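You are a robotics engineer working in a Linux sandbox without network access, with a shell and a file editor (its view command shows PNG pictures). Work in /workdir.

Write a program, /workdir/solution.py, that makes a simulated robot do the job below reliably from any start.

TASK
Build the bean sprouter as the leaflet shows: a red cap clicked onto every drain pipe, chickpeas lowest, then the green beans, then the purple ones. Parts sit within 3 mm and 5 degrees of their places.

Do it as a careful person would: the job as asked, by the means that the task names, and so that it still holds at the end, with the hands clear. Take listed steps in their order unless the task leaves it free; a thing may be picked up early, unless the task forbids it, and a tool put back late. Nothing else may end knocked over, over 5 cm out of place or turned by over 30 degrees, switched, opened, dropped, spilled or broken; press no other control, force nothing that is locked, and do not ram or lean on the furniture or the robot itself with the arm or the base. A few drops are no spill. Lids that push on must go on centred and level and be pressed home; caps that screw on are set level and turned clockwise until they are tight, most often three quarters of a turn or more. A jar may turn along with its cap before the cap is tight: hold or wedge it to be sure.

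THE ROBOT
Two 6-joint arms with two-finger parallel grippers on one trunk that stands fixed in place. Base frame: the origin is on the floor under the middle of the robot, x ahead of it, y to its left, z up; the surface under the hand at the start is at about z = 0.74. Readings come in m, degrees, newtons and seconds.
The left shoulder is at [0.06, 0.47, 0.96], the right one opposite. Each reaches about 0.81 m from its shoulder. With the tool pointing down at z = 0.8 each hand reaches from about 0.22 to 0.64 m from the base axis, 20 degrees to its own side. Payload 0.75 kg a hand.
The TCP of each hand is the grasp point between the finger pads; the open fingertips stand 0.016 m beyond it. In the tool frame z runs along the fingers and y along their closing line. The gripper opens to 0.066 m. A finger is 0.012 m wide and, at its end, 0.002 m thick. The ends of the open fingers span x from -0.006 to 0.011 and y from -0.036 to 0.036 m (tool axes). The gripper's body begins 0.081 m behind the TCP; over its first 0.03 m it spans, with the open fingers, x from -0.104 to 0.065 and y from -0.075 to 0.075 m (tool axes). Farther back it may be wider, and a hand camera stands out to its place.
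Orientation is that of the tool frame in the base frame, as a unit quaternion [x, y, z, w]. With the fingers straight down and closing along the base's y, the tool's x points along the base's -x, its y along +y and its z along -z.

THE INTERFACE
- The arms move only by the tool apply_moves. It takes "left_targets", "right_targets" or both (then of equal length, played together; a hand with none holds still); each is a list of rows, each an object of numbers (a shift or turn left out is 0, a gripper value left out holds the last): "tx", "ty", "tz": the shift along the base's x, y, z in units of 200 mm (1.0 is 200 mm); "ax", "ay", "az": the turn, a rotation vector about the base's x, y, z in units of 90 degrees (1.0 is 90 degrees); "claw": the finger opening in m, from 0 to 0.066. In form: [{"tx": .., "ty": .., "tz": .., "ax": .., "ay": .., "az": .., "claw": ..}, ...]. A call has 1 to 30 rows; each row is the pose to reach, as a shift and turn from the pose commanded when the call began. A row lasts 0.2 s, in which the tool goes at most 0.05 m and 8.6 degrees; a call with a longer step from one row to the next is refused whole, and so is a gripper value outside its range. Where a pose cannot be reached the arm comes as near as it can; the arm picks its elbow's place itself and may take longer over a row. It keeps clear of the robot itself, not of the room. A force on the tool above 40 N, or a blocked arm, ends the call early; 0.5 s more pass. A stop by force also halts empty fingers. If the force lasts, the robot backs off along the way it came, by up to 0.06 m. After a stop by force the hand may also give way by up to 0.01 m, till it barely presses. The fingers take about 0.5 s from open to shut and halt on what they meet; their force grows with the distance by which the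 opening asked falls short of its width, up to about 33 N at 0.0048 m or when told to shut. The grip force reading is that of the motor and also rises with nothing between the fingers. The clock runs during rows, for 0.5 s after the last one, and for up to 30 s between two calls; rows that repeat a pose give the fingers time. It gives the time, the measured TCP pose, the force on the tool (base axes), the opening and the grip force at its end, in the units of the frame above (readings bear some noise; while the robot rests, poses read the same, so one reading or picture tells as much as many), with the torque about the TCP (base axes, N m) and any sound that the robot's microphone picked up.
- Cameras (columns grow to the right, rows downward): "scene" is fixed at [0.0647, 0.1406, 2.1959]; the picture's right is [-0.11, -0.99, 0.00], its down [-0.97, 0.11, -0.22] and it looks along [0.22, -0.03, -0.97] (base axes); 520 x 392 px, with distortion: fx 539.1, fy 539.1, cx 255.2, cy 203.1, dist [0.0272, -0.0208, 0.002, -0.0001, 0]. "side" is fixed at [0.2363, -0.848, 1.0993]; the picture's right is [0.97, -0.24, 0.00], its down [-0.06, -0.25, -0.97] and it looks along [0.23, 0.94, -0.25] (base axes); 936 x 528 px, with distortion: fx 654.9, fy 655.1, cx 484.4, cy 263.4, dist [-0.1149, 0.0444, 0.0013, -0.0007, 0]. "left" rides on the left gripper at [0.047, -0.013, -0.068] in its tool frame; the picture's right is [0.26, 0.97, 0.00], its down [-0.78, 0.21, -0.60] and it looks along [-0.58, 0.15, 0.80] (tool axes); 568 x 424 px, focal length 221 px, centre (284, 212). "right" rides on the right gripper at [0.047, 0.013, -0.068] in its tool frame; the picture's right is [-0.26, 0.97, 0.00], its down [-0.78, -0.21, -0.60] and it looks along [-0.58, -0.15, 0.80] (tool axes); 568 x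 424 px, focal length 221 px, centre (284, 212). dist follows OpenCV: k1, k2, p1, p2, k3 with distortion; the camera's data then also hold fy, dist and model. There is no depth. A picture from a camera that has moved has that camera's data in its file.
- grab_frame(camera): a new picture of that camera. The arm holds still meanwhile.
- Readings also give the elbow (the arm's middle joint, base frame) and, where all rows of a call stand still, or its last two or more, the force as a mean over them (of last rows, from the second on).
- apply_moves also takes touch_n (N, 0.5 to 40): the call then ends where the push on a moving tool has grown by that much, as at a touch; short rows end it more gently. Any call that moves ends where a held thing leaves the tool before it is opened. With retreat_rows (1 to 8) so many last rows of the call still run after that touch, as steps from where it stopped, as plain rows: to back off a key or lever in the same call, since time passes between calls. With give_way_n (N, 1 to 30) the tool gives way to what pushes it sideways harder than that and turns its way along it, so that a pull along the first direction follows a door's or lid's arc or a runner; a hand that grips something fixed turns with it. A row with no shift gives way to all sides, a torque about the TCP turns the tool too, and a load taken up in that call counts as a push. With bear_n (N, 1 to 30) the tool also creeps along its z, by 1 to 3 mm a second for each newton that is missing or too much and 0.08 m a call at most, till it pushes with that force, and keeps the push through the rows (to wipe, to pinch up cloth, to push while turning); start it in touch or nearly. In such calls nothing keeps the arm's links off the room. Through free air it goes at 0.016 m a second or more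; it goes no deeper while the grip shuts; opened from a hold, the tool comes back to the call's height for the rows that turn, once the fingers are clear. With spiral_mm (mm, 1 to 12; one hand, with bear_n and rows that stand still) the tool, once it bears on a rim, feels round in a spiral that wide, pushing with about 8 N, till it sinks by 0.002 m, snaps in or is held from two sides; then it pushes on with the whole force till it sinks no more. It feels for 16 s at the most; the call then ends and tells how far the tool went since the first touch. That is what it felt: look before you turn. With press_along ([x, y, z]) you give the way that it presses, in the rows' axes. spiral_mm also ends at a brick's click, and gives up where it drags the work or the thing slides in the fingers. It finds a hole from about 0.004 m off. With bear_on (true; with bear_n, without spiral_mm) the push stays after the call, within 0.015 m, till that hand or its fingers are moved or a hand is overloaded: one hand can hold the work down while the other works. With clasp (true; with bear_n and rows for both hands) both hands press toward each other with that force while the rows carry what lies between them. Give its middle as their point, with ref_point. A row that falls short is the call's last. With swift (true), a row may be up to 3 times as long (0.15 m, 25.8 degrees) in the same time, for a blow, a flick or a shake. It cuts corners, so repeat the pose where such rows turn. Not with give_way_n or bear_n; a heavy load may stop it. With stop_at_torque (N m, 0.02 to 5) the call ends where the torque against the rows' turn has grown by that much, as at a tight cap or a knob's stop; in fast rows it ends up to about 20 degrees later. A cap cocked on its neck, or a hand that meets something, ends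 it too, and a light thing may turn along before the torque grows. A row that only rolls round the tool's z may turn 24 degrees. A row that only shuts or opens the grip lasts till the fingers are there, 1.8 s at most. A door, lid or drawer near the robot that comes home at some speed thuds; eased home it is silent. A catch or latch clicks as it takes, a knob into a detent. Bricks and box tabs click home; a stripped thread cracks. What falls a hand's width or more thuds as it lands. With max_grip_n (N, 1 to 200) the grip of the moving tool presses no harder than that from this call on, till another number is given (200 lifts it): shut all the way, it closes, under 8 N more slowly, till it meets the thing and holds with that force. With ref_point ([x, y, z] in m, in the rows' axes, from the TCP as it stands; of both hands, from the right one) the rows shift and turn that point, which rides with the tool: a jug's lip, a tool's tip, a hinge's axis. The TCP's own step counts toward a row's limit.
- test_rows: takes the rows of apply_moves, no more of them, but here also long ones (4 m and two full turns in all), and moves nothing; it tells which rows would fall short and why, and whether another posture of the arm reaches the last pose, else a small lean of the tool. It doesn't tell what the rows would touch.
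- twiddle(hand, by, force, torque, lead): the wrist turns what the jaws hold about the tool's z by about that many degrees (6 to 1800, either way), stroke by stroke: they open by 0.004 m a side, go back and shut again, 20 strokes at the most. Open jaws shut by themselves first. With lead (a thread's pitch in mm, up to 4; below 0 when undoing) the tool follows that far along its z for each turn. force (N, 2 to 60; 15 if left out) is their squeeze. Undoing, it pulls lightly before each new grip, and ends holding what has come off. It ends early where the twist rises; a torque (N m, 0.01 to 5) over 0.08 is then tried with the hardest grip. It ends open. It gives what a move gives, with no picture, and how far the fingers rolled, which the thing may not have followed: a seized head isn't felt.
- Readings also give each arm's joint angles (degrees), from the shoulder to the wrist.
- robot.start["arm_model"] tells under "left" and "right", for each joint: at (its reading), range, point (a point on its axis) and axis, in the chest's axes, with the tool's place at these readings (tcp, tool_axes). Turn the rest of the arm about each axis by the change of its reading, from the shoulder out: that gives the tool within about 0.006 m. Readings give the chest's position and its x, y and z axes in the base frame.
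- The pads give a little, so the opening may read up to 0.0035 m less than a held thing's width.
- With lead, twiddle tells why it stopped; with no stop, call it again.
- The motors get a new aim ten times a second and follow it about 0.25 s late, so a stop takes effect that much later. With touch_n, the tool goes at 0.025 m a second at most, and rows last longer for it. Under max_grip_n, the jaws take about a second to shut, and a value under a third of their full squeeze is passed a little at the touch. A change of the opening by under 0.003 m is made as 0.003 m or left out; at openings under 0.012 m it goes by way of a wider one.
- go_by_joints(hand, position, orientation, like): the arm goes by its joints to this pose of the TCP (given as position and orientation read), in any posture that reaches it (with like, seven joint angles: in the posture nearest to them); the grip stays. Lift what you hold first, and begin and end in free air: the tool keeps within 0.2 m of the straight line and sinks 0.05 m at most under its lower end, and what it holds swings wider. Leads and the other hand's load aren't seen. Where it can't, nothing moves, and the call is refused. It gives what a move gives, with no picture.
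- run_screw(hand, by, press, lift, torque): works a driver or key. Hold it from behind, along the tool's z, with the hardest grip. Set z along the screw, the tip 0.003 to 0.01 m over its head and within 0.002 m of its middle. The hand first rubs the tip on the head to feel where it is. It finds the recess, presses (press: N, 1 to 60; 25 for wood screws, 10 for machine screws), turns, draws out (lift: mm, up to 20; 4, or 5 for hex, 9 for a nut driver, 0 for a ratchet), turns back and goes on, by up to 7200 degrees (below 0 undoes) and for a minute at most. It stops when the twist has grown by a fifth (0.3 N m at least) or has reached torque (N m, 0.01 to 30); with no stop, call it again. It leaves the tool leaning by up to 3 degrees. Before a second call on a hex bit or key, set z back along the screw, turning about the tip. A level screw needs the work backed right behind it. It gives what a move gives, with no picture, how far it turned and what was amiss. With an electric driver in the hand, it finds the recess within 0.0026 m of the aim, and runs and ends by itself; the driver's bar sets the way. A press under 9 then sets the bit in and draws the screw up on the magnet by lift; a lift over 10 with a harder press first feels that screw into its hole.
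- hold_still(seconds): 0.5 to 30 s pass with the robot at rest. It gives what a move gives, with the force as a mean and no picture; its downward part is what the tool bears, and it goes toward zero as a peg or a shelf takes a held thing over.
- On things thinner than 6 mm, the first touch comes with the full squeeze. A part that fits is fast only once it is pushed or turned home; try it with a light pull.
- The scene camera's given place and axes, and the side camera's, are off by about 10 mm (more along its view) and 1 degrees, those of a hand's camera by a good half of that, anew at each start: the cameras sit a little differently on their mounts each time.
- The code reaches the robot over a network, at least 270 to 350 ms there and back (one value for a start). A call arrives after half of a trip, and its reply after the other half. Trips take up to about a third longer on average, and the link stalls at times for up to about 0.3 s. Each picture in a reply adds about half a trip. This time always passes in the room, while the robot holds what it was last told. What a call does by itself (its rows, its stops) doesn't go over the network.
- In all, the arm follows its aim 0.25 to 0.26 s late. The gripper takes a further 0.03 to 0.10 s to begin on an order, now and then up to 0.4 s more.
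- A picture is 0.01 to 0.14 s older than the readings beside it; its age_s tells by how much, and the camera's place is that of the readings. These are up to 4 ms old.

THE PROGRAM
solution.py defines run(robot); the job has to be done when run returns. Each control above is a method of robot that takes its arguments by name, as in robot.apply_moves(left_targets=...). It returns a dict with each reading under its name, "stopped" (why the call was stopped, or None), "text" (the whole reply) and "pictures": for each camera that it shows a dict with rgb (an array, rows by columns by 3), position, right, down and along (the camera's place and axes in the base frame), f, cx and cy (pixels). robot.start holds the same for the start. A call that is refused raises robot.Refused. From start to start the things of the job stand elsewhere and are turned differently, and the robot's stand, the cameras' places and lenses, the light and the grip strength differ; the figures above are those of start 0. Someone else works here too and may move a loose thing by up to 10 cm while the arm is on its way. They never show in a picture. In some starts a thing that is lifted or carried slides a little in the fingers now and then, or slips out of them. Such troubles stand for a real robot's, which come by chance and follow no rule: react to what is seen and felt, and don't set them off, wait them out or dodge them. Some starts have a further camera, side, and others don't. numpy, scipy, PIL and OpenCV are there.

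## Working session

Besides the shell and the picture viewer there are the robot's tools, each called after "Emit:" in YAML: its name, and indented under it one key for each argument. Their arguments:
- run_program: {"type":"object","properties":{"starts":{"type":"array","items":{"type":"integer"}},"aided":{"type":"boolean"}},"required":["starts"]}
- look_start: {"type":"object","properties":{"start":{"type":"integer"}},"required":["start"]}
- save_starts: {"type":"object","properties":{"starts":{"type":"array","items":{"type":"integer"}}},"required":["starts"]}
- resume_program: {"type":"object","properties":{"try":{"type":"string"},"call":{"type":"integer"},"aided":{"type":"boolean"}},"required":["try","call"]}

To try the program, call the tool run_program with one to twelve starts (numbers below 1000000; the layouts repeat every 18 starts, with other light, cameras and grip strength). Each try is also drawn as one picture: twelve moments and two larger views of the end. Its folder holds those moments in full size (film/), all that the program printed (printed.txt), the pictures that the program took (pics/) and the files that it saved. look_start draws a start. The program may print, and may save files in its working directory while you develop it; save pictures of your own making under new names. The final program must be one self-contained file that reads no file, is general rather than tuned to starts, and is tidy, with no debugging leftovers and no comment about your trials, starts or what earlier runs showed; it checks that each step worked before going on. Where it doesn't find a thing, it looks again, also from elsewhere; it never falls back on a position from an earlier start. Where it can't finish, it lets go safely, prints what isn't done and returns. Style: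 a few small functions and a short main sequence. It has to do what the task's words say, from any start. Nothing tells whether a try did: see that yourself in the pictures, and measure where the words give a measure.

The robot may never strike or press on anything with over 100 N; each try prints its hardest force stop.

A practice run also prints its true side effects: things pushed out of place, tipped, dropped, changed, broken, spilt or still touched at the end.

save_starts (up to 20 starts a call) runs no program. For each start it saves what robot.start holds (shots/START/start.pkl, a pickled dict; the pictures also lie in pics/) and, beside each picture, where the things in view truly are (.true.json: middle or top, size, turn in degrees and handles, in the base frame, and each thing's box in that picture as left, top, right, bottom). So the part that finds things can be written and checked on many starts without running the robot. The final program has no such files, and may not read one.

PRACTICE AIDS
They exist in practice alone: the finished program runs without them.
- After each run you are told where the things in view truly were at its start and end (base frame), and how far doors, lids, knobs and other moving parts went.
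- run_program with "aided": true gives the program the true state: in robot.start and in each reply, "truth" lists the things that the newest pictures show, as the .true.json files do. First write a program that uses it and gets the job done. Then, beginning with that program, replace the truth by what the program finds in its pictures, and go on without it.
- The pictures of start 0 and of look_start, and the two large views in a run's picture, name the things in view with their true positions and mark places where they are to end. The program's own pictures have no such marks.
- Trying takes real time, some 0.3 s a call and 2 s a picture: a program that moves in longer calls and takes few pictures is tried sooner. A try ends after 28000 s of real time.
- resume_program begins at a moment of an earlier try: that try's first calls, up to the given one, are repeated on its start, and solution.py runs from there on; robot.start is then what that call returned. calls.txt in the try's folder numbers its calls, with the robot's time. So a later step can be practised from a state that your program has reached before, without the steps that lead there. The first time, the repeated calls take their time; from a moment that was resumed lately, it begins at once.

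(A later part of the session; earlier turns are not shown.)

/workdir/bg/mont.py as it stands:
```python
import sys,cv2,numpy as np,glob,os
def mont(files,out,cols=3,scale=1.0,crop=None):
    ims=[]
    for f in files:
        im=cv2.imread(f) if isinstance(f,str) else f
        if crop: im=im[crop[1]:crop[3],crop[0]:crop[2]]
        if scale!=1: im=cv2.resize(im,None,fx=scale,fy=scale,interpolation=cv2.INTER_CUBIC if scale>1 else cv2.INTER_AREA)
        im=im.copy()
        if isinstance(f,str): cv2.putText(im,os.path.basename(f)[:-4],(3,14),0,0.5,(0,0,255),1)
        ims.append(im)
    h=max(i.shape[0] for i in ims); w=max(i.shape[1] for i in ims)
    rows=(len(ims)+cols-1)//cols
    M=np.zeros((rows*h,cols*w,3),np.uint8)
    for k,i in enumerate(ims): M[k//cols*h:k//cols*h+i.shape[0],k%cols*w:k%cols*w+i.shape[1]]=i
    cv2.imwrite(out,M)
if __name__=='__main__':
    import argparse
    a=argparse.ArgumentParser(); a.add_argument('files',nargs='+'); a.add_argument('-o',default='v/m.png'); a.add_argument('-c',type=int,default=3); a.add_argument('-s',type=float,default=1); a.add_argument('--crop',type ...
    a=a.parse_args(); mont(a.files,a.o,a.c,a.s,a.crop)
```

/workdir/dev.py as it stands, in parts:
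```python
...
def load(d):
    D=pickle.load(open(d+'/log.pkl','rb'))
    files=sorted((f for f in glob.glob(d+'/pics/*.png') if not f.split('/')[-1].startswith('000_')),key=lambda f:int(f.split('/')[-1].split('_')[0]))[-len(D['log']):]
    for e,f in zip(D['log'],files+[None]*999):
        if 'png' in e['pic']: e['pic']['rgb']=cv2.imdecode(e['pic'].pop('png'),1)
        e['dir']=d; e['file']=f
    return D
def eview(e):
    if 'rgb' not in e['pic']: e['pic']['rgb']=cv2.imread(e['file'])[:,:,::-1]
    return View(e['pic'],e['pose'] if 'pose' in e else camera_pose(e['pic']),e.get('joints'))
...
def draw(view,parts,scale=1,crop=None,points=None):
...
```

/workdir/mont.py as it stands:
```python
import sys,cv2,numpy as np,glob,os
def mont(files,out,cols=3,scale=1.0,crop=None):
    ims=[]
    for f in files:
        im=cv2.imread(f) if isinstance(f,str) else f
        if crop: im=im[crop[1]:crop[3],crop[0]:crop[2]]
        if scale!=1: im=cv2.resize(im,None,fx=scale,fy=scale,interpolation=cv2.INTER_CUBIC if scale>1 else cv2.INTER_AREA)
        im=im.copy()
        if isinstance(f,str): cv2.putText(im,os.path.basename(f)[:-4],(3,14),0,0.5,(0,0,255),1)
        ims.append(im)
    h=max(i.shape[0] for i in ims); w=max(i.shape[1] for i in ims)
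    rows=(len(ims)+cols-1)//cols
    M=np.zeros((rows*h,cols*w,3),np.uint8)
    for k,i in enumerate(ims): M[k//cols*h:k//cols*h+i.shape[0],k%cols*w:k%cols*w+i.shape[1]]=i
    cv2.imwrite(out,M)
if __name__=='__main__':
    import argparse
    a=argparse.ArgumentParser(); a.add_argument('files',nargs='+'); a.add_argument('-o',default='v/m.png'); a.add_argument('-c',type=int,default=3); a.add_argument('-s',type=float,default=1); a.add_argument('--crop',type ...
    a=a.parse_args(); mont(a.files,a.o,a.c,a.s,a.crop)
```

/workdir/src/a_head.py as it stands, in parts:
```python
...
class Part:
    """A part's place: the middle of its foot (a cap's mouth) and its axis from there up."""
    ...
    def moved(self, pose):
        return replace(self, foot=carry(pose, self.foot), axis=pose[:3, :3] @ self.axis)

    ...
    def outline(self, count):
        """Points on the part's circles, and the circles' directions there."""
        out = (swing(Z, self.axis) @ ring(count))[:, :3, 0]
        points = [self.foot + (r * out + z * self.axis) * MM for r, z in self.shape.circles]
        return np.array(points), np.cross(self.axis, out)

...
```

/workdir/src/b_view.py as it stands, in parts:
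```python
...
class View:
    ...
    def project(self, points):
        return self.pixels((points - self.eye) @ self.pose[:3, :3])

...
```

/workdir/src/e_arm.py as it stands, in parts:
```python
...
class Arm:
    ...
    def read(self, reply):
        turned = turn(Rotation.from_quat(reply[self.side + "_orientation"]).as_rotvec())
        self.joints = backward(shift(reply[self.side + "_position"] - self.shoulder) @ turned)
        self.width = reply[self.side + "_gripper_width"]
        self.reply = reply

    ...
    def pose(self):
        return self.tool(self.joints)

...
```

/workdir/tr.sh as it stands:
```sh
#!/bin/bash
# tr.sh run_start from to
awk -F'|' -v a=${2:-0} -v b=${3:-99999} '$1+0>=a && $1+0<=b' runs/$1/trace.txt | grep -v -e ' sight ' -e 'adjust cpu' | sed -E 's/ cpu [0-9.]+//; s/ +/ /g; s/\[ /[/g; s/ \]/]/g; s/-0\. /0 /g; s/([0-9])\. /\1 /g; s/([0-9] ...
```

```bash
cd /workdir; cat > tq.sh <<'E'
#!/bin/bash
./tr.sh $1 $2 $3 200 | grep -e 'line' -e 'TRUE' -e 'down' -e PRINT -e DONE -e press -e False -e '!!' | sed -E 's/the commanded pose.*//; s/ moved \[[^]]*\]//; s/\[[0-9]+ -?[0-9]+ [0-9]+\]//; s/((down|press [0-9]+) \[[^]]*\]) \[[^]]*\]/\1/; s/tilt [0-9]+ TRUE rel/T/; s/refit (.)[a-z]+/\1/; s/ +/ /g; s/ True//; s/lean /l/; s/tilt /t/g' | cut -c1-110
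E
chmod +x tq.sh; ./tq.sh 017_start3 480 720 | head -60; echo; ./tq.sh 017_start7 280 540 | head -70
```

```text
481 l purple beans l1.4 q 0.78 err [6 2.5 3.3] T [0 0 4] t0
483 l purple beans l1.1 q 0.78 err [5.8 2 3.5] T [0 0 4] t0
491 line t1 tier l0.2 q 0.67 err [6.6 0.6 1.4] T [0 -1 29] t1 est [0.3 0.1 30.2]
493 down [0.5 -1.2 4.4] False
497 l purple beans l1.2 q 0.81 err [6 2.5 3.4] T [1 -2 4] t0
499 l purple beans l1.4 q 0.77 err [6.2 2 3.8] T [1 -2 4] t0
507 line t0 tier l0.3 q 0.65 err [6.4 1 1.2] T [-2 0 30] t1 est [-1.6 1.2 30.9]
510 down [1.1 -0.7 4.2] False
514 l purple beans l1.3 q 0.80 err [6.3 2.2 3.6] T [1 -1 4] t0
516 l purple beans l1.0 q 0.79 err [6.1 2.1 3.5] T [1 -1 4] t0
524 line t1 tier l0.4 q 0.70 err [6.2 0.1 1.2] T [-1 0 29] t1 est [-0.4 1.9 30.3]
526 down [0.5 -1.6 4.1] False
530 l purple beans l1.4 q 0.80 err [6.6 2.7 3.4] T [0 -2 4] t0
530 PRINT purple beans: the purple beans does not sit in its place
534 l purple beans l0.9 q 0.75 err [6.4 1.5 0.8] T [0 -2 4] t0
534 DONE purple beans real 2222
541 l tier l0.7 q 0.57 err [5.3 1.8 1.3] T [0 0 0] t0
553 line t0 tier l0.1 q 0.23 err [6.2 1.1 -2] T [0 0 76] t0 est [0.5 0.3 78.7]
555 down [-0.8 0.1 3.8] False
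559 l tank l0.3 q 0.77 err [6.9 1.1 1.3] T [-1 1 38] t0
561 l tank l0.4 q 0.81 err [6.6 1.4 1.5] T [-1 1 38] t0
569 line t1 tier l0.6 q 0.46 err [10.9 2.4 -1.7] T [4 -4 77] t1 est [-0.5 -5.4 80.1]
572 down [0.2 -1.5 5] False
576 l tank l4.9 q 0.80 err [6.6 2.6 1.5] T [2 -1 41] t5
578 l tank l5.0 q 0.80 err [6.8 2.2 1.1] T [2 -1 41] t5
586 line t5 tier l0.3 q 0.57 err [8.1 -3.8 -1.9] T [3 -2 77] t5 est [1.2 2.2 78.6]
588 down [1.1 -0.3 6.4] False
592 l tank l4.2 q 0.80 err [5.5 1.4 1.3] T [1 -2 41] t5
594 l tank l4.1 q 0.76 err [6.7 1.6 1.7] T [1 -2 41] t5
602 line t0 tier l0.9 q 0.56 err [13.3 1.1 -1.6] T [3 -4 74] t0 est [-4.2 -4.3 76.9]
604 down [0.2 -2.3 9.2] False
608 l tank l6.3 q 0.80 err [6.3 2 1.7] T [2 -3 41] t7
610 l tank l6.9 q 0.83 err [6.9 1.6 1.6] T [2 -3 41] t7
618 line t0 tier l1.2 q 0.46 err [13.4 2.4 -1.5] T [3 -5 76] t1 est [-3.7 -6.4 78.7]
620 down [0.2 -0.6 5.7] False
624 l tank l4.9 q 0.74 err [6.2 1.2 1.6] T [2 -1 41] t5
626 l tank l5.0 q 0.80 err [6.4 1.1 1.8] T [2 -1 41] t5
635 line t0 tier l0.3 q 0.52 err [7.3 1.7 -1] T [3 -3 76] t1 est [2.5 -3.6 78.4]
637 down [0.1 -0.2 6.2] False
641 l tank l4.6 q 0.82 err [5.4 2 1] T [2 -2 41] t5
643 l tank l4.8 q 0.80 err [5.9 2.6 2] T [2 -2 41] t5
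651 line t0 tier l0.3 q 0.59 err [6.5 2.4 -0.9] T [5 -3 73] t1 est [4.8 -3.8 75.6]
653 down [0.6 -1.5 9.5] False
657 l tank l5.3 q 0.81 err [5.9 2 1.1] T [2 -1 41] t6
659 l tank l5.6 q 0.81 err [5.7 1.7 1.1] T [2 -1 41] t6
667 line t0 tier l0.4 q 0.54 err [6.1 2.3 -0.9] T [5 -2 76] t0 est [4.6 -2.8 76.9]
671 down [0.5 -1.3 10.1] False
675 l tank l6.2 q 0.77 err [5.2 3 1.2] T [4 -2 41] t7
675 PRINT tank: the tank does not sit in its place
679 l tank l6.6 q 0.80 err [5.7 2.7 1] T [4 -2 41] t7
681 l tank l6.7 q 0.81 err [5.4 2.5 1.4] T [4 -2 41] t7
689 line t1 tier l0.7 q 0.41 err [12.5 3.2 -1.2] T [4 -2 78] t1 est [-2.2 -3.7 80.3]
691 down [0.3 -1.8 10.2] False
695 l tank l7.1 q 0.78 err [5.3 2.4 1] T [3 -2 41] t8
697 l tank l8.0 q 0.81 err [5.7 1.8 1] T [3 -2 41] t8
705 line t0 tier l0.8 q 0.40 err [15.3 -1 -1.7] T [5 -5 75] t1 est [-4.1 -2.3 78.4]
707 down [0 -1.9 10.1] False
711 l tank l6.9 q 0.78 err [5.8 2.3 1] T [3 -2 41] t8
713 l tank l7.3 q 0.80 err [5.6 2.2 1.2] T [3 -2 41] t8

288 l tier l0.2 q 0.53 err [2.2 -4.5 -0.3] T [0 0 0] t0
295 r tier l2.1 q 0.47 err [2.7 -5.2 -3.2] T [0 0 0] t0
306 line t10 tier l0.6 q 0.46 err [3.4 -3.3 0.3] T [-1 -2 34] t0 est [-1 -0.5 33.7]
310 down [0.6 0.8 1.7] False
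314 r green beans l1.1 q 0.75 err [3.3 -1.7 -0.3] T [1 0 4] t0
314 DONE green beans real 1212
321 l tier l1.6 q 0.48 err [1.9 -4.4 -0.8] T [0 0 0] t0
332 line t0 tier l0.1 q 0.53 err [2.1 -4 -0.5] T [0 -1 79] t1 est [0 -0.6 78.7]
337 down [-0.7 0.5 2.5] False
341 l tier l0.1 q 0.63 err [1.9 -3.7 -0.4] T [0 0 38] t0
341 DONE tier real 1308
359 down [0.8 0.4 -0] False
365 r tier l0.7 q 0.57 err [3 -2.1 -0.3] T [0 0 0] t0
376 line t10 tier l0.6 q 0.62 err [2.9 -2.6 0] T [0 0 36] t1 est [-0.6 -0.7 35.4]
378 down [-0.5 0.3 -0.2] False
379 press 12 [-0.5 0.9 3.1] False 16.70
380 press 18 [-0.5 0.9 3] False 16.70
381 !! apply_moves None ['heard: snap']
381 press 22 [-1 0 1.7] 16.70
383 DONE cap real 1541
390 r tier l1.5 q 0.55 err [3.4 -4.2 -0.6] T [0 0 0] t0
401 line t10 tier l0.7 q 0.50 err [3.4 -2.8 0.2] T [1 -4 32] t0 est [0 -4.4 33.7]
407 down [-0.1 1.2 4.1] False
411 r purple beans l0.3 q 0.74 err [2.2 -3.7 2.2] T [0 2 4] t0
415 l purple beans l1.0 q 0.80 err [0.7 -3.3 2.2] T [0 2 4] t0
424 line t1 tier l0.1 q 0.68 err [1 -4.3 -0.3] T [2 -3 29] t1 est [1.9 -1.6 32.2]
426 down [1.3 -0.6 4.4] False
430 l purple beans l1.0 q 0.80 err [1.6 -3.5 2.2] T [1 -1 4] t0
432 l purple beans l1.1 q 0.80 err [1.6 -3.7 1.8] T [1 -1 4] t0
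442 line t1 tier l0.3 q 0.68 err [2 -4.4 -0.5] T [-1 2 31] t1 est [-2.3 3.2 33.7]
444 down [0.7 -0.8 4.4] False
448 l purple beans l1.3 q 0.81 err [1.6 -3.1 2] T [1 -1 4] t0
450 l purple beans l1.2 q 0.81 err [1.3 -3.3 1.9] T [1 -1 4] t0
458 line t1 tier l0.1 q 0.62 err [1.7 -3.8 -0.2] T [0 1 32] t1 est [-1.4 1.1 34.8]
461 down [0.7 -0.7 4.7] False
465 l purple beans l1.2 q 0.80 err [0.6 -3.5 2.1] T [2 -1 4] t0
467 l purple beans l1.3 q 0.80 err [1 -3.1 1.6] T [2 -1 4] t0
476 line t1 tier l0.0 q 0.68 err [1.8 -3.1 -1.1] T [2 -1 34] t1 est [0.1 -0.5 37.1]
479 down [0.6 -0.6 4.5] False
483 l purple beans l1.2 q 0.82 err [1.4 -3.4 1.9] T [2 0 4] t0
485 l purple beans l1.2 q 0.78 err [1.1 -3.8 1.9] T [2 0 4] t0
495 line t0 tier l0.1 q 0.63 err [0.6 -4 -0.2] T [0 1 32] t1 est [-0.5 1.2 34.5]
499 down [-0.2 0.6 3.5] False
503 l purple beans l1.2 q 0.78 err [1 -3.1 2] T [0 0 4] t0
505 l purple beans l1.2 q 0.78 err [1 -3.1 1.8] T [0 0 4] t0
513 line t1 tier l0.1 q 0.62 err [1 -4.2 -0.2] T [0 -2 32] t1 est [-0.2 -0.9 34.9]
517 down [0.2 0 4.5] False
521 l purple beans l1.2 q 0.79 err [1.2 -3.9 1.7] T [2 1 4] t0
523 l purple beans l1.1 q 0.76 err [1.1 -4 2.1] T [2 1 4] t0
531 line t1 tier l0.1 q 0.63 err [1.9 -3.4 -0.4] T [-1 0 33] t1 est [-2.5 -0.1 35.8]
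533 down [0.2 -0.7 4.9] False
537 l purple beans l1.4 q 0.74 err [0.6 -3.4 1.8] T [2 0 4] t0
537 PRINT purple beans: the purple beans does not sit in its place
```

```bash
cd /workdir; export OMP_NUM_THREADS=1; cat > pc.py <<'E'
"""pc.py cols run n.. : crops around the logged fit, raw and with the fit"""
exec(open('dev.py').read())
ims=[]; cols=int(sys.argv[1])
for a in sys.argv[2:]:
    if '_' in a: D=load('runs/'+a); E={e['n']:e for e in D['log']}; continue
    e=E[abs(int(a))]; v=eview(e); f=Part(**e['fit']) if e.get('fit') else Part(**e['held']).moved(e['tool']); parts=[f]
    uv=v.project(f.outline(24)[0]).reshape(-1,2); c=uv.mean(0); h=max(np.ptp(uv,axis=0).max()*.62,40)
    im=draw(v,parts if '-' not in a else [],3); im=cv2.getRectSubPix(im,(int(6*h),int(6*h)),tuple(map(float,c*3))); im=cv2.resize(im,(480,480),interpolation=cv2.INTER_AREA)
    cv2.putText(im,a+' '+e['tag'],(5,15),0,.5,(0,255,255),1); ims.append(im)
mont(ims,'v/m.png',cols,1)
E
python3 pc.py 4 017_start10 -230 -246 -348 -275 017_start0 -244 -236 -446 -294
```

```text
(no output)
```

View /workdir/v/m.png

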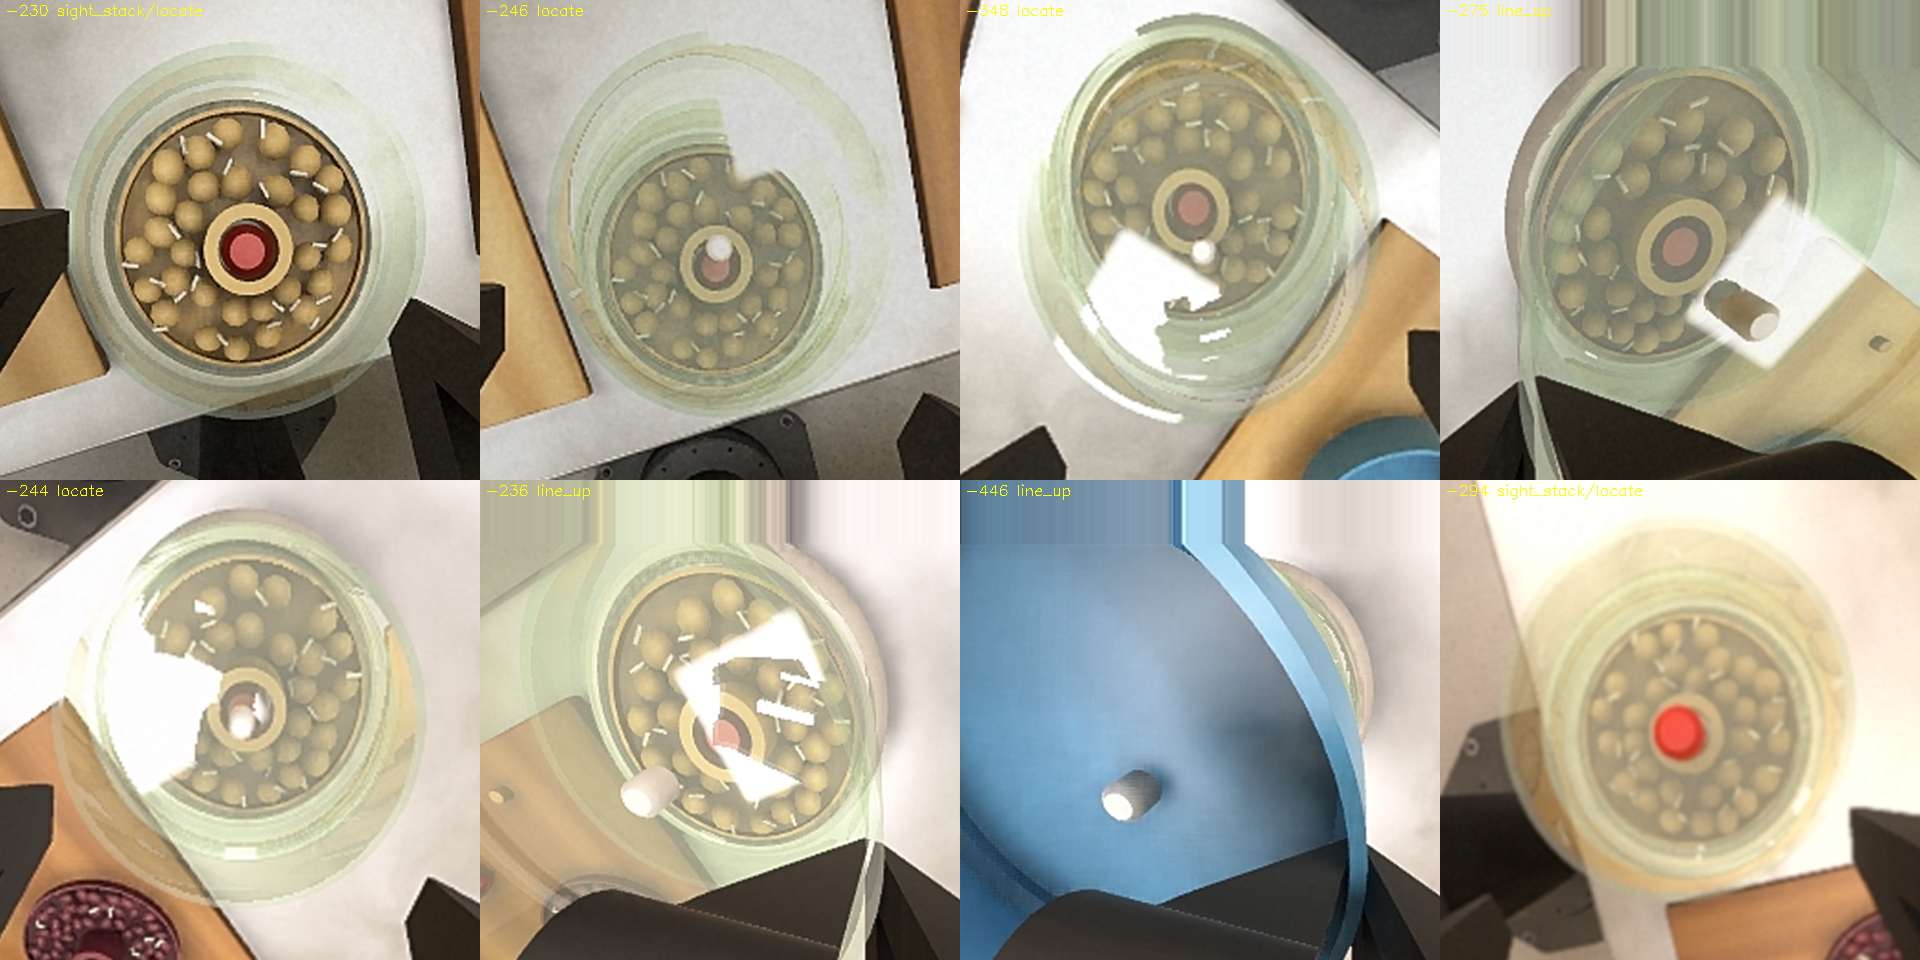

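```bash
cd /workdir && wc -l src/*.py && cat src/a_head.py src/b_view.py
```

```text
  185 src/a_head.py
  195 src/b_view.py
   99 src/c_cap.py
   36 src/d_survey.py
  175 src/e_arm.py
  193 src/f_plan.py
  108 src/g_look.py
  127 src/h_hand.py
  291 src/i_task.py
 1409 total
"""Builds the bean sprouter in the leaflet's order with two soft arms and their cameras."""
from contextlib import suppress
from dataclasses import dataclass, replace

import cv2
import numpy as np
from numpy.linalg import inv
from scipy import ndimage
from scipy.optimize import least_squares
from scipy.signal import fftconvolve
from scipy.spatial.transform import Rotation

MM = 0.001
DEG = np.pi / 180
X, Y, Z = np.eye(3)
SKEW = np.pad(np.cross(np.eye(3), np.eye(3)[:, None]), ((0, 0), (0, 1), (0, 1)))
TABLE, BOARD = 0.740, 0.752


class Failed(Exception):
    """A step that did not work out."""


# ---------------------------------------------------------------- geometry

def norm(vector):
    return np.sqrt(np.einsum("...i,...i", vector, vector))


def unit(vector):
    return vector / (norm(vector)[..., None] + 1e-30)


def angle(a, b):
    return np.arctan2(norm(np.cross(a, b)), (a * b).sum(-1))


def shift(vector):
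    """Poses (4 x 4) that shift by the given vectors."""
    pose = np.tile(np.eye(4), np.shape(vector)[:-1] + (1, 1))
    pose[..., :3, 3] = vector
    return pose


def turn(vector):
    """Poses that turn by the given rotation vectors."""
    by = norm(vector)[..., None, None]
    skew = np.tensordot(unit(np.asarray(vector)), SKEW, 1)
    return np.eye(4) + np.sin(by) * skew + (1 - np.cos(by)) * skew @ skew


def spin(axis, by):
    return turn(np.multiply.outer(by, axis))


def swing(a, b):
    """The smallest turn that takes direction a to direction b."""
    axis = np.cross(a, b)
    return spin(unit(axis) if norm(axis) > 1e-9 else X, angle(a, b))


def rotvec(pose):
    return Rotation.from_matrix(pose[..., :3, :3]).as_rotvec()


def origin(pose):
    return pose[..., :3, 3]


def carry(pose, points):
    """The points, moved by one pose or by each of many."""
    return points @ np.swapaxes(pose[..., :3, :3], -1, -2) + (origin(pose)[..., None, :] if pose.ndim > 2 else origin(pose))


def product(*sets):
    """Every way of chaining one pose of each set."""
    poses = np.eye(4)[None]
    for more in sets:
        poses = (poses[:, None] @ np.reshape(more, (-1, 4, 4))).reshape(-1, 4, 4)
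    return poses


def ring(count):
    return spin(Z, np.arange(count) * 2 * np.pi / count)


# ---------------------------------------------------------------- the parts

@dataclass
class Shape:
    """A round part in mm: circles (r, z) that show as edges, solid rings (r0, r1, z0, z1)
    and discs (r, z) with their tint (the logarithms of red and of blue over green)."""
    radius: float
    height: float
    circles: tuple
    solids: tuple
    tints: tuple = ()
    clear: bool = False
    rough: bool = False

    @property
    def contrast(self):
        return 3.0 if self.clear else 8.0


WHITE, WOOD = (0.01, -0.03), (0.22, -0.33)
WALLS = ((53, 56, 7, 44), (0, 52, 0, 3), (0, 4, 0, 18))
SIEVE = 47.5, 28, ((46.4, 7.5), (46.9, 1), (15, 28), (10.5, 28)), ((0, 47, 0, 7), (0, 15, 0, 28))
SHAPES = {
    "tank": Shape(56, 44, ((56, 44), (53, 44), (56, 7), (53, 11), (3.4, 18)), WALLS, ((45, 20, (-0.42, 0.25)),)),
    "green beans": Shape(*SIEVE, ((45, 10, (-0.18, -0.44)),), rough=True),
    "purple beans": Shape(*SIEVE, ((45, 10, (0.37, 0.06)),), rough=True),
    "lid": Shape(57, 36, ((57.4, 9), (13, 35)), ((0, 57, 6, 9), (0, 13, 22, 35)), ((55, 9, WHITE), (11, 35, WOOD))),
    "base": Shape(62, 45, ((57, 45), (53, 45), (53, 6), (62, 0)), ((53, 57, 0, 45),), ((45, 20, WHITE),)),
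    "chickpeas": Shape(*SIEVE, ((45, 10, (0.17, -0.33)),), rough=True),
    "tier": Shape(56, 44, ((56, 44), (53, 44), (56, 7), (53, 11), (52, 6), (3.4, 18)), WALLS, clear=True),
    "cap": Shape(9, 24, ((9, 0), (9, 21), (6, 24)), ((0, 9, 0, 24),)),
}
BOWLS = ("base", "tier", "tank")


@dataclass(eq=False)
class Part:
    """A part's place: the middle of its foot (a cap's mouth) and its axis from there up."""
    kind: str
    foot: np.ndarray
    axis: np.ndarray
    quality: float = 0.0

    @property
    def shape(self):
        return SHAPES[self.kind]

    @property
    def top(self):
        return self.foot + self.axis * self.shape.height * MM

    @property
    def middle(self):
        return (self.foot + self.top) / 2

    @property
    def lean(self):
        return angle(self.axis, Z)

    @property
    def frame(self):
        """A pose at the foot with z along the axis and y level."""
        return shift(self.foot) @ spin(Z, np.arctan2(self.axis[1], self.axis[0])) @ spin(Y, self.lean)

    def moved(self, pose):
        return replace(self, foot=carry(pose, self.foot), axis=pose[:3, :3] @ self.axis)

    def onto(self, other):
        """The smallest move that takes this part to another's place."""
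        return shift(other.middle) @ swing(self.axis, other.axis) @ shift(-self.middle)

    def outline(self, count):
        """Points on the part's circles, and the circles' directions there."""
        out = (swing(Z, self.axis) @ ring(count))[:, :3, 0]
        points = [self.foot + (r * out + z * self.axis) * MM for r, z in self.shape.circles]
        return np.array(points), np.cross(self.axis, out)

    def hides(self, points, eye):
        """Which of the points lie behind the part's opaque rings, as seen from the eye."""
        axes = self.frame[:3, :3]
        start = (points - self.foot) @ axes / MM
        ray = (eye - points) @ axes / MM
        flat = ray[..., :2] / np.maximum(ray[..., 2:], 1e-6)
        nearest = start[..., 2] - (start[..., :2] * flat).sum(-1) / ((flat ** 2).sum(-1) + 1e-9)
        hidden = np.zeros(nearest.shape, bool)
        for r0, r1, z0, z1 in () if self.shape.clear else self.shape.solids:
            low = np.maximum(start[..., 2] + 1.0, z0)
            at = [norm(start[..., :2] + flat * (z - start[..., 2])[..., None])
                  for z in (low, np.full_like(low, z1), np.clip(nearest, low, z1))]
            hidden |= (low < z1) & (at[2] < r1 - 0.1) & (np.maximum(at[0], at[1]) > r0 + 0.1)
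        return hidden

    def distance(self, points):
        """How far the points are from the part, at the least."""
        local = (points - self.foot) / MM
        z = local @ self.axis
        r = norm(local - z[..., None] * self.axis)
        return MM * np.min([np.maximum(np.maximum(r - r1, r0 - r if r0 else -r1), np.maximum(z - z1, z0 - z))
                            for r0, r1, z0, z1 in self.shape.solids], 0)


# ---------------------------------------------------------------- pictures

GOOD, FAIR = 0.45, 0.35


def camera_pose(picture):
    pose = shift(picture["position"])
    pose[:3, :3] = Rotation.from_matrix(np.c_[picture["right"], picture["down"], picture["along"]]).as_matrix()
    return pose


class View:
    """A picture with its camera's pose; `free` marks what the fingers do not cover."""

    def __init__(self, picture, pose, joints=None):
        rgb = picture["rgb"]
        self.pose, self.joints = pose, joints
        self.focal = np.array([picture["f"], picture.get("fy", picture["f"])])
        self.centre = np.array([picture["cx"], picture["cy"]])
        if "dist" in picture:
            lens = np.r_[np.c_[np.diag(self.focal), self.centre], [Z]]
            rgb = cv2.undistort(rgb, lens, np.array(picture["dist"], float))
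        self.rgb = rgb.astype(np.float32)
        smooth = cv2.GaussianBlur(self.rgb, (0, 0), 1.0)
        bright = smooth.max(2)
        dark = (bright < 0.33 * np.percentile(bright, 95)) & (np.ptp(smooth, axis=2) < 0.4 * bright + 8)
        dark = ndimage.binary_opening(np.pad(dark, 3, mode="edge"), iterations=2)[3:-3, 3:-3]
        labels, _ = ndimage.label(dark)
        fingers = dark & np.isin(labels, labels[-1])
        self.free = ~ndimage.binary_dilation(fingers, iterations=3, border_value=1)

    @property
    def eye(self):
        return origin(self.pose)

    def pixels(self, local):
        return local[..., :2] / np.maximum(local[..., 2:], 1e-3) * self.focal + self.centre

    def project(self, points):
        return self.pixels((points - self.eye) @ self.pose[:3, :3])

    def on_level(self, pixel, z):
        """Where the ray through a pixel meets the level z."""
        ray = self.pose[:3, :3] @ np.r_[(pixel - self.centre) / self.focal, 1]
        return self.eye + ray * (z - self.eye[2]) / ray[2]

    def balanced(self):
        """Takes the colour cast off the picture, going by its pale patches."""
        bright = self.rgb.max(2)
        pale = (np.ptp(self.rgb, axis=2) < 0.25 * bright) & (bright > 120) & (bright < 250)
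        white = np.median(self.rgb[pale], 0) if pale.any() else np.ones(3)
        self.rgb = self.rgb * np.float32(white[1] / white)
        return self

    def sees(self, pixels):
        return sample(self.free.astype(np.float32), pixels) > 0.99


def sample(image, pixels):
    pixels = np.clip(pixels, -9, 9999).astype(np.float32)
    return cv2.remap(image, pixels[..., 0], pixels[..., 1], cv2.INTER_LINEAR)


def edge_strips(view, pixels, normals, offsets, blur):
    """How sharply the colour changes across each circle, at offsets along its normals."""
    count = len(pixels[0])
    across = pixels[..., None, :] + offsets[:, None] * normals[..., None, :]
    across = across.reshape(-1, len(offsets), 2)
    seen = view.sees(across).reshape(-1, count, len(offsets))
    colour = sample(cv2.GaussianBlur(view.rgb, (0, 0), blur), across).reshape(seen.shape + (3,))
    slope = np.gradient(colour, offsets, axis=2) * seen[..., None]
    slope = ndimage.uniform_filter1d(slope, 5, axis=1, mode="wrap")
    return (norm(slope) * seen).reshape(-1, len(offsets)), seen.reshape(-1, len(offsets))


def fit_round(view, guess, spread, held=None):
    """Fits a part's circles to the picture; spread is the guess's doubt (across, along, lean)."""
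    rng = np.random.default_rng(0)
    sigma = np.array([spread[0], spread[0], spread[1], spread[2], spread[2]])
    frame = swing(Z, guess.axis)[:3, :3]
    pivot = guess.shape.circles[0][1] * MM

    def posed(change):
        axis = turn(frame[:, :2] @ change[3:])[:3, :3] @ guess.axis
        return replace(guess, foot=guess.foot + frame @ change[:3] + (guess.axis - axis) * pivot, axis=axis)

    def linearised(change):
        part = posed(change)
        points, along = part.outline(180)
        pixels = view.project(points)
        normals = unit(view.project(points + 1e-4 * along) - pixels)[..., ::-1] * [1, -1]
        shifts = [view.project(posed(change + 1e-5 * step).outline(180)[0]) - pixels for step in np.eye(5)]
        slopes = np.stack([(shift * normals).sum(-1).ravel() * 1e5 for shift in shifts], 1)
        shown = ~part.hides(points, view.eye) & view.sees(pixels)
        if held is not None:
            shown &= ~held.hides(points, view.eye)
        return pixels, normals, slopes, shown.ravel()

    change, search = np.zeros(5), sigma.copy()
    while True:
        pixels, normals, slopes, shown = linearised(change)
        if shown.sum() < 40:
            return replace(guess, quality=0.0)
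        reach = max(np.median(norm(slopes[shown] * search)), 1.0)
        blur = max(reach / 8, 0.7)
        offsets = np.linspace(-3 * reach - 5, 3 * reach + 5, 121)
        strips, seen = edge_strips(view, pixels, normals, offsets, blur)
        strips = strips * blur / (strips * blur + guess.shape.contrast)
        width = (4 * blur + 2) / (offsets[1] - offsets[0])
        strips = (strips - ndimage.gaussian_filter1d(strips, width, axis=1)) * seen
        rows = np.flatnonzero(shown)[::3]
        tries = rng.normal(size=(4000, 5)) * search
        for shrink in 0.4 * 0.7 ** np.arange(6):
            columns = np.interp(tries @ slopes[rows].T, offsets, np.arange(121)).round().astype(int)
            score = strips[rows, columns].mean(1) - 0.002 * (((change + tries) / sigma) ** 2).sum(1)
            best = tries[np.argsort(-score)[:30]]
            tries = np.r_[best, np.repeat(best, 25, 0) + rng.normal(size=(750, 5)) * search * shrink]
        change = change + best[0]
        if reach < 3:
            break
        search = np.minimum(search, 0.3 * reach / np.sqrt((slopes[shown] ** 2).mean(0)))
    offsets = np.linspace(-2, 2, 17)
    for _ in range(3):
        pixels, normals, slopes, shown = linearised(change)
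        strips, _ = edge_strips(view, pixels, normals, offsets, 0.6)
        peak, strength = offsets[strips.argmax(1)], strips.max(1)
        weight = shown * (abs(peak) < 2) * strength / (strength + guess.shape.contrast)
        pull = weight / (1 + (peak / 0.8) ** 2) / 10
        system = (slopes.T * pull) @ slopes + np.diag(sigma ** -2)
        change = change + np.linalg.solve(system, slopes.T @ (pull * peak) - change / sigma ** 2)
    quality = (weight * (abs(peak) <= 1)).sum() / max(shown.sum(), 150)
    return replace(posed(change), quality=quality)


def top_view(view, grid, level):
    """The picture laid flat on a level, and where it shows anything."""
    pixels = view.project(grid + level * Z)
    return sample(view.rgb, pixels), view.sees(pixels)


def flat_grid(low, high, step):
    xs, ys = np.meshgrid(np.arange(low[0], high[0], step), np.arange(low[1], high[1], step), indexing="ij")
    return np.stack([xs, ys, 0 * xs], -1)


def ring_scores(view, shape, grid, level, blur=1.3):
    """For each place of the grid, how well the shape's circles fit the edges around it."""
    step = norm(grid[0, 1] - grid[0, 0]) / MM
    offsets = np.arange(-int(70 / step), int(70 / step) + 1) * step
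    around = offsets[:, None] + 1j * offsets
    scores = []
    for r, z in shape.circles:
        image, seen = top_view(view, grid, level + z * MM)
        dx, dy = np.gradient(cv2.GaussianBlur(image, (0, 0), blur), axis=(0, 1))
        edges = ((dx + 1j * dy) ** 2).sum(-1) * ndimage.binary_erosion(seen, iterations=2)
        kernel = np.exp(-((abs(around) - r) / (blur * step)) ** 2 - 2j * np.angle(around))
        edges /= abs(edges) + (shape.contrast / 2 / blur) ** 2
        scores.append(fftconvolve(edges, kernel, "same").real / abs(kernel).sum())
    return np.mean(scores, 0)


def tint_scores(view, grid, level, radius, tint):
    """For each place of the grid, how near the colour around it is to a tint."""
    size = 2 * int(0.75 * radius / norm(grid[0, 1] - grid[0, 0])) + 1
    logs = np.log(top_view(view, grid, level)[0] + 5)
    return np.exp(-(norm(cv2.blur(logs[..., ::2] - logs[..., 1:2], (size, size)) - tint) / 0.28) ** 2)


def part_scores(view, shape, grid, level):
    scores = ring_scores(view, shape, grid, level).clip(0)
    for r, z, tint in shape.tints:
        scores *= tint_scores(view, grid, level + z * MM, r * MM, tint)
    if shape.rough:
        corners = cv2.cornerMinEigenVal(np.log(top_view(view, grid, level + 10 * MM)[0][..., 1] + 5), 3)
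        scores *= cv2.blur(np.minimum(np.sqrt(abs(corners)) / 0.02, 1), (27, 27))
    return scores


def peaks(scores, count, apart):
    """The places of the highest scores that lie apart."""
    rows, columns = np.nonzero(scores == ndimage.maximum_filter(scores, apart))
    best = np.argsort(-scores[rows, columns])[:count]
    return rows[best], columns[best]


def find_round(view, guess, within, lean):
    """Looks for a round part that stands within some distance of the guess."""
    grid = flat_grid(guess.foot - within - 0.07, guess.foot + within + 0.07, 2 * MM)
    scores = part_scores(view, guess.shape, grid, guess.foot[2])
    scores[norm((grid - guess.foot)[..., :2]) > within] = -1
    fits = [fit_round(view, replace(guess, foot=spot + guess.foot * Z), (5 * MM, 8 * MM, lean))
            for spot in grid[peaks(scores, 3, 7)]]
    return max(fits, key=lambda fit: fit.quality)
```

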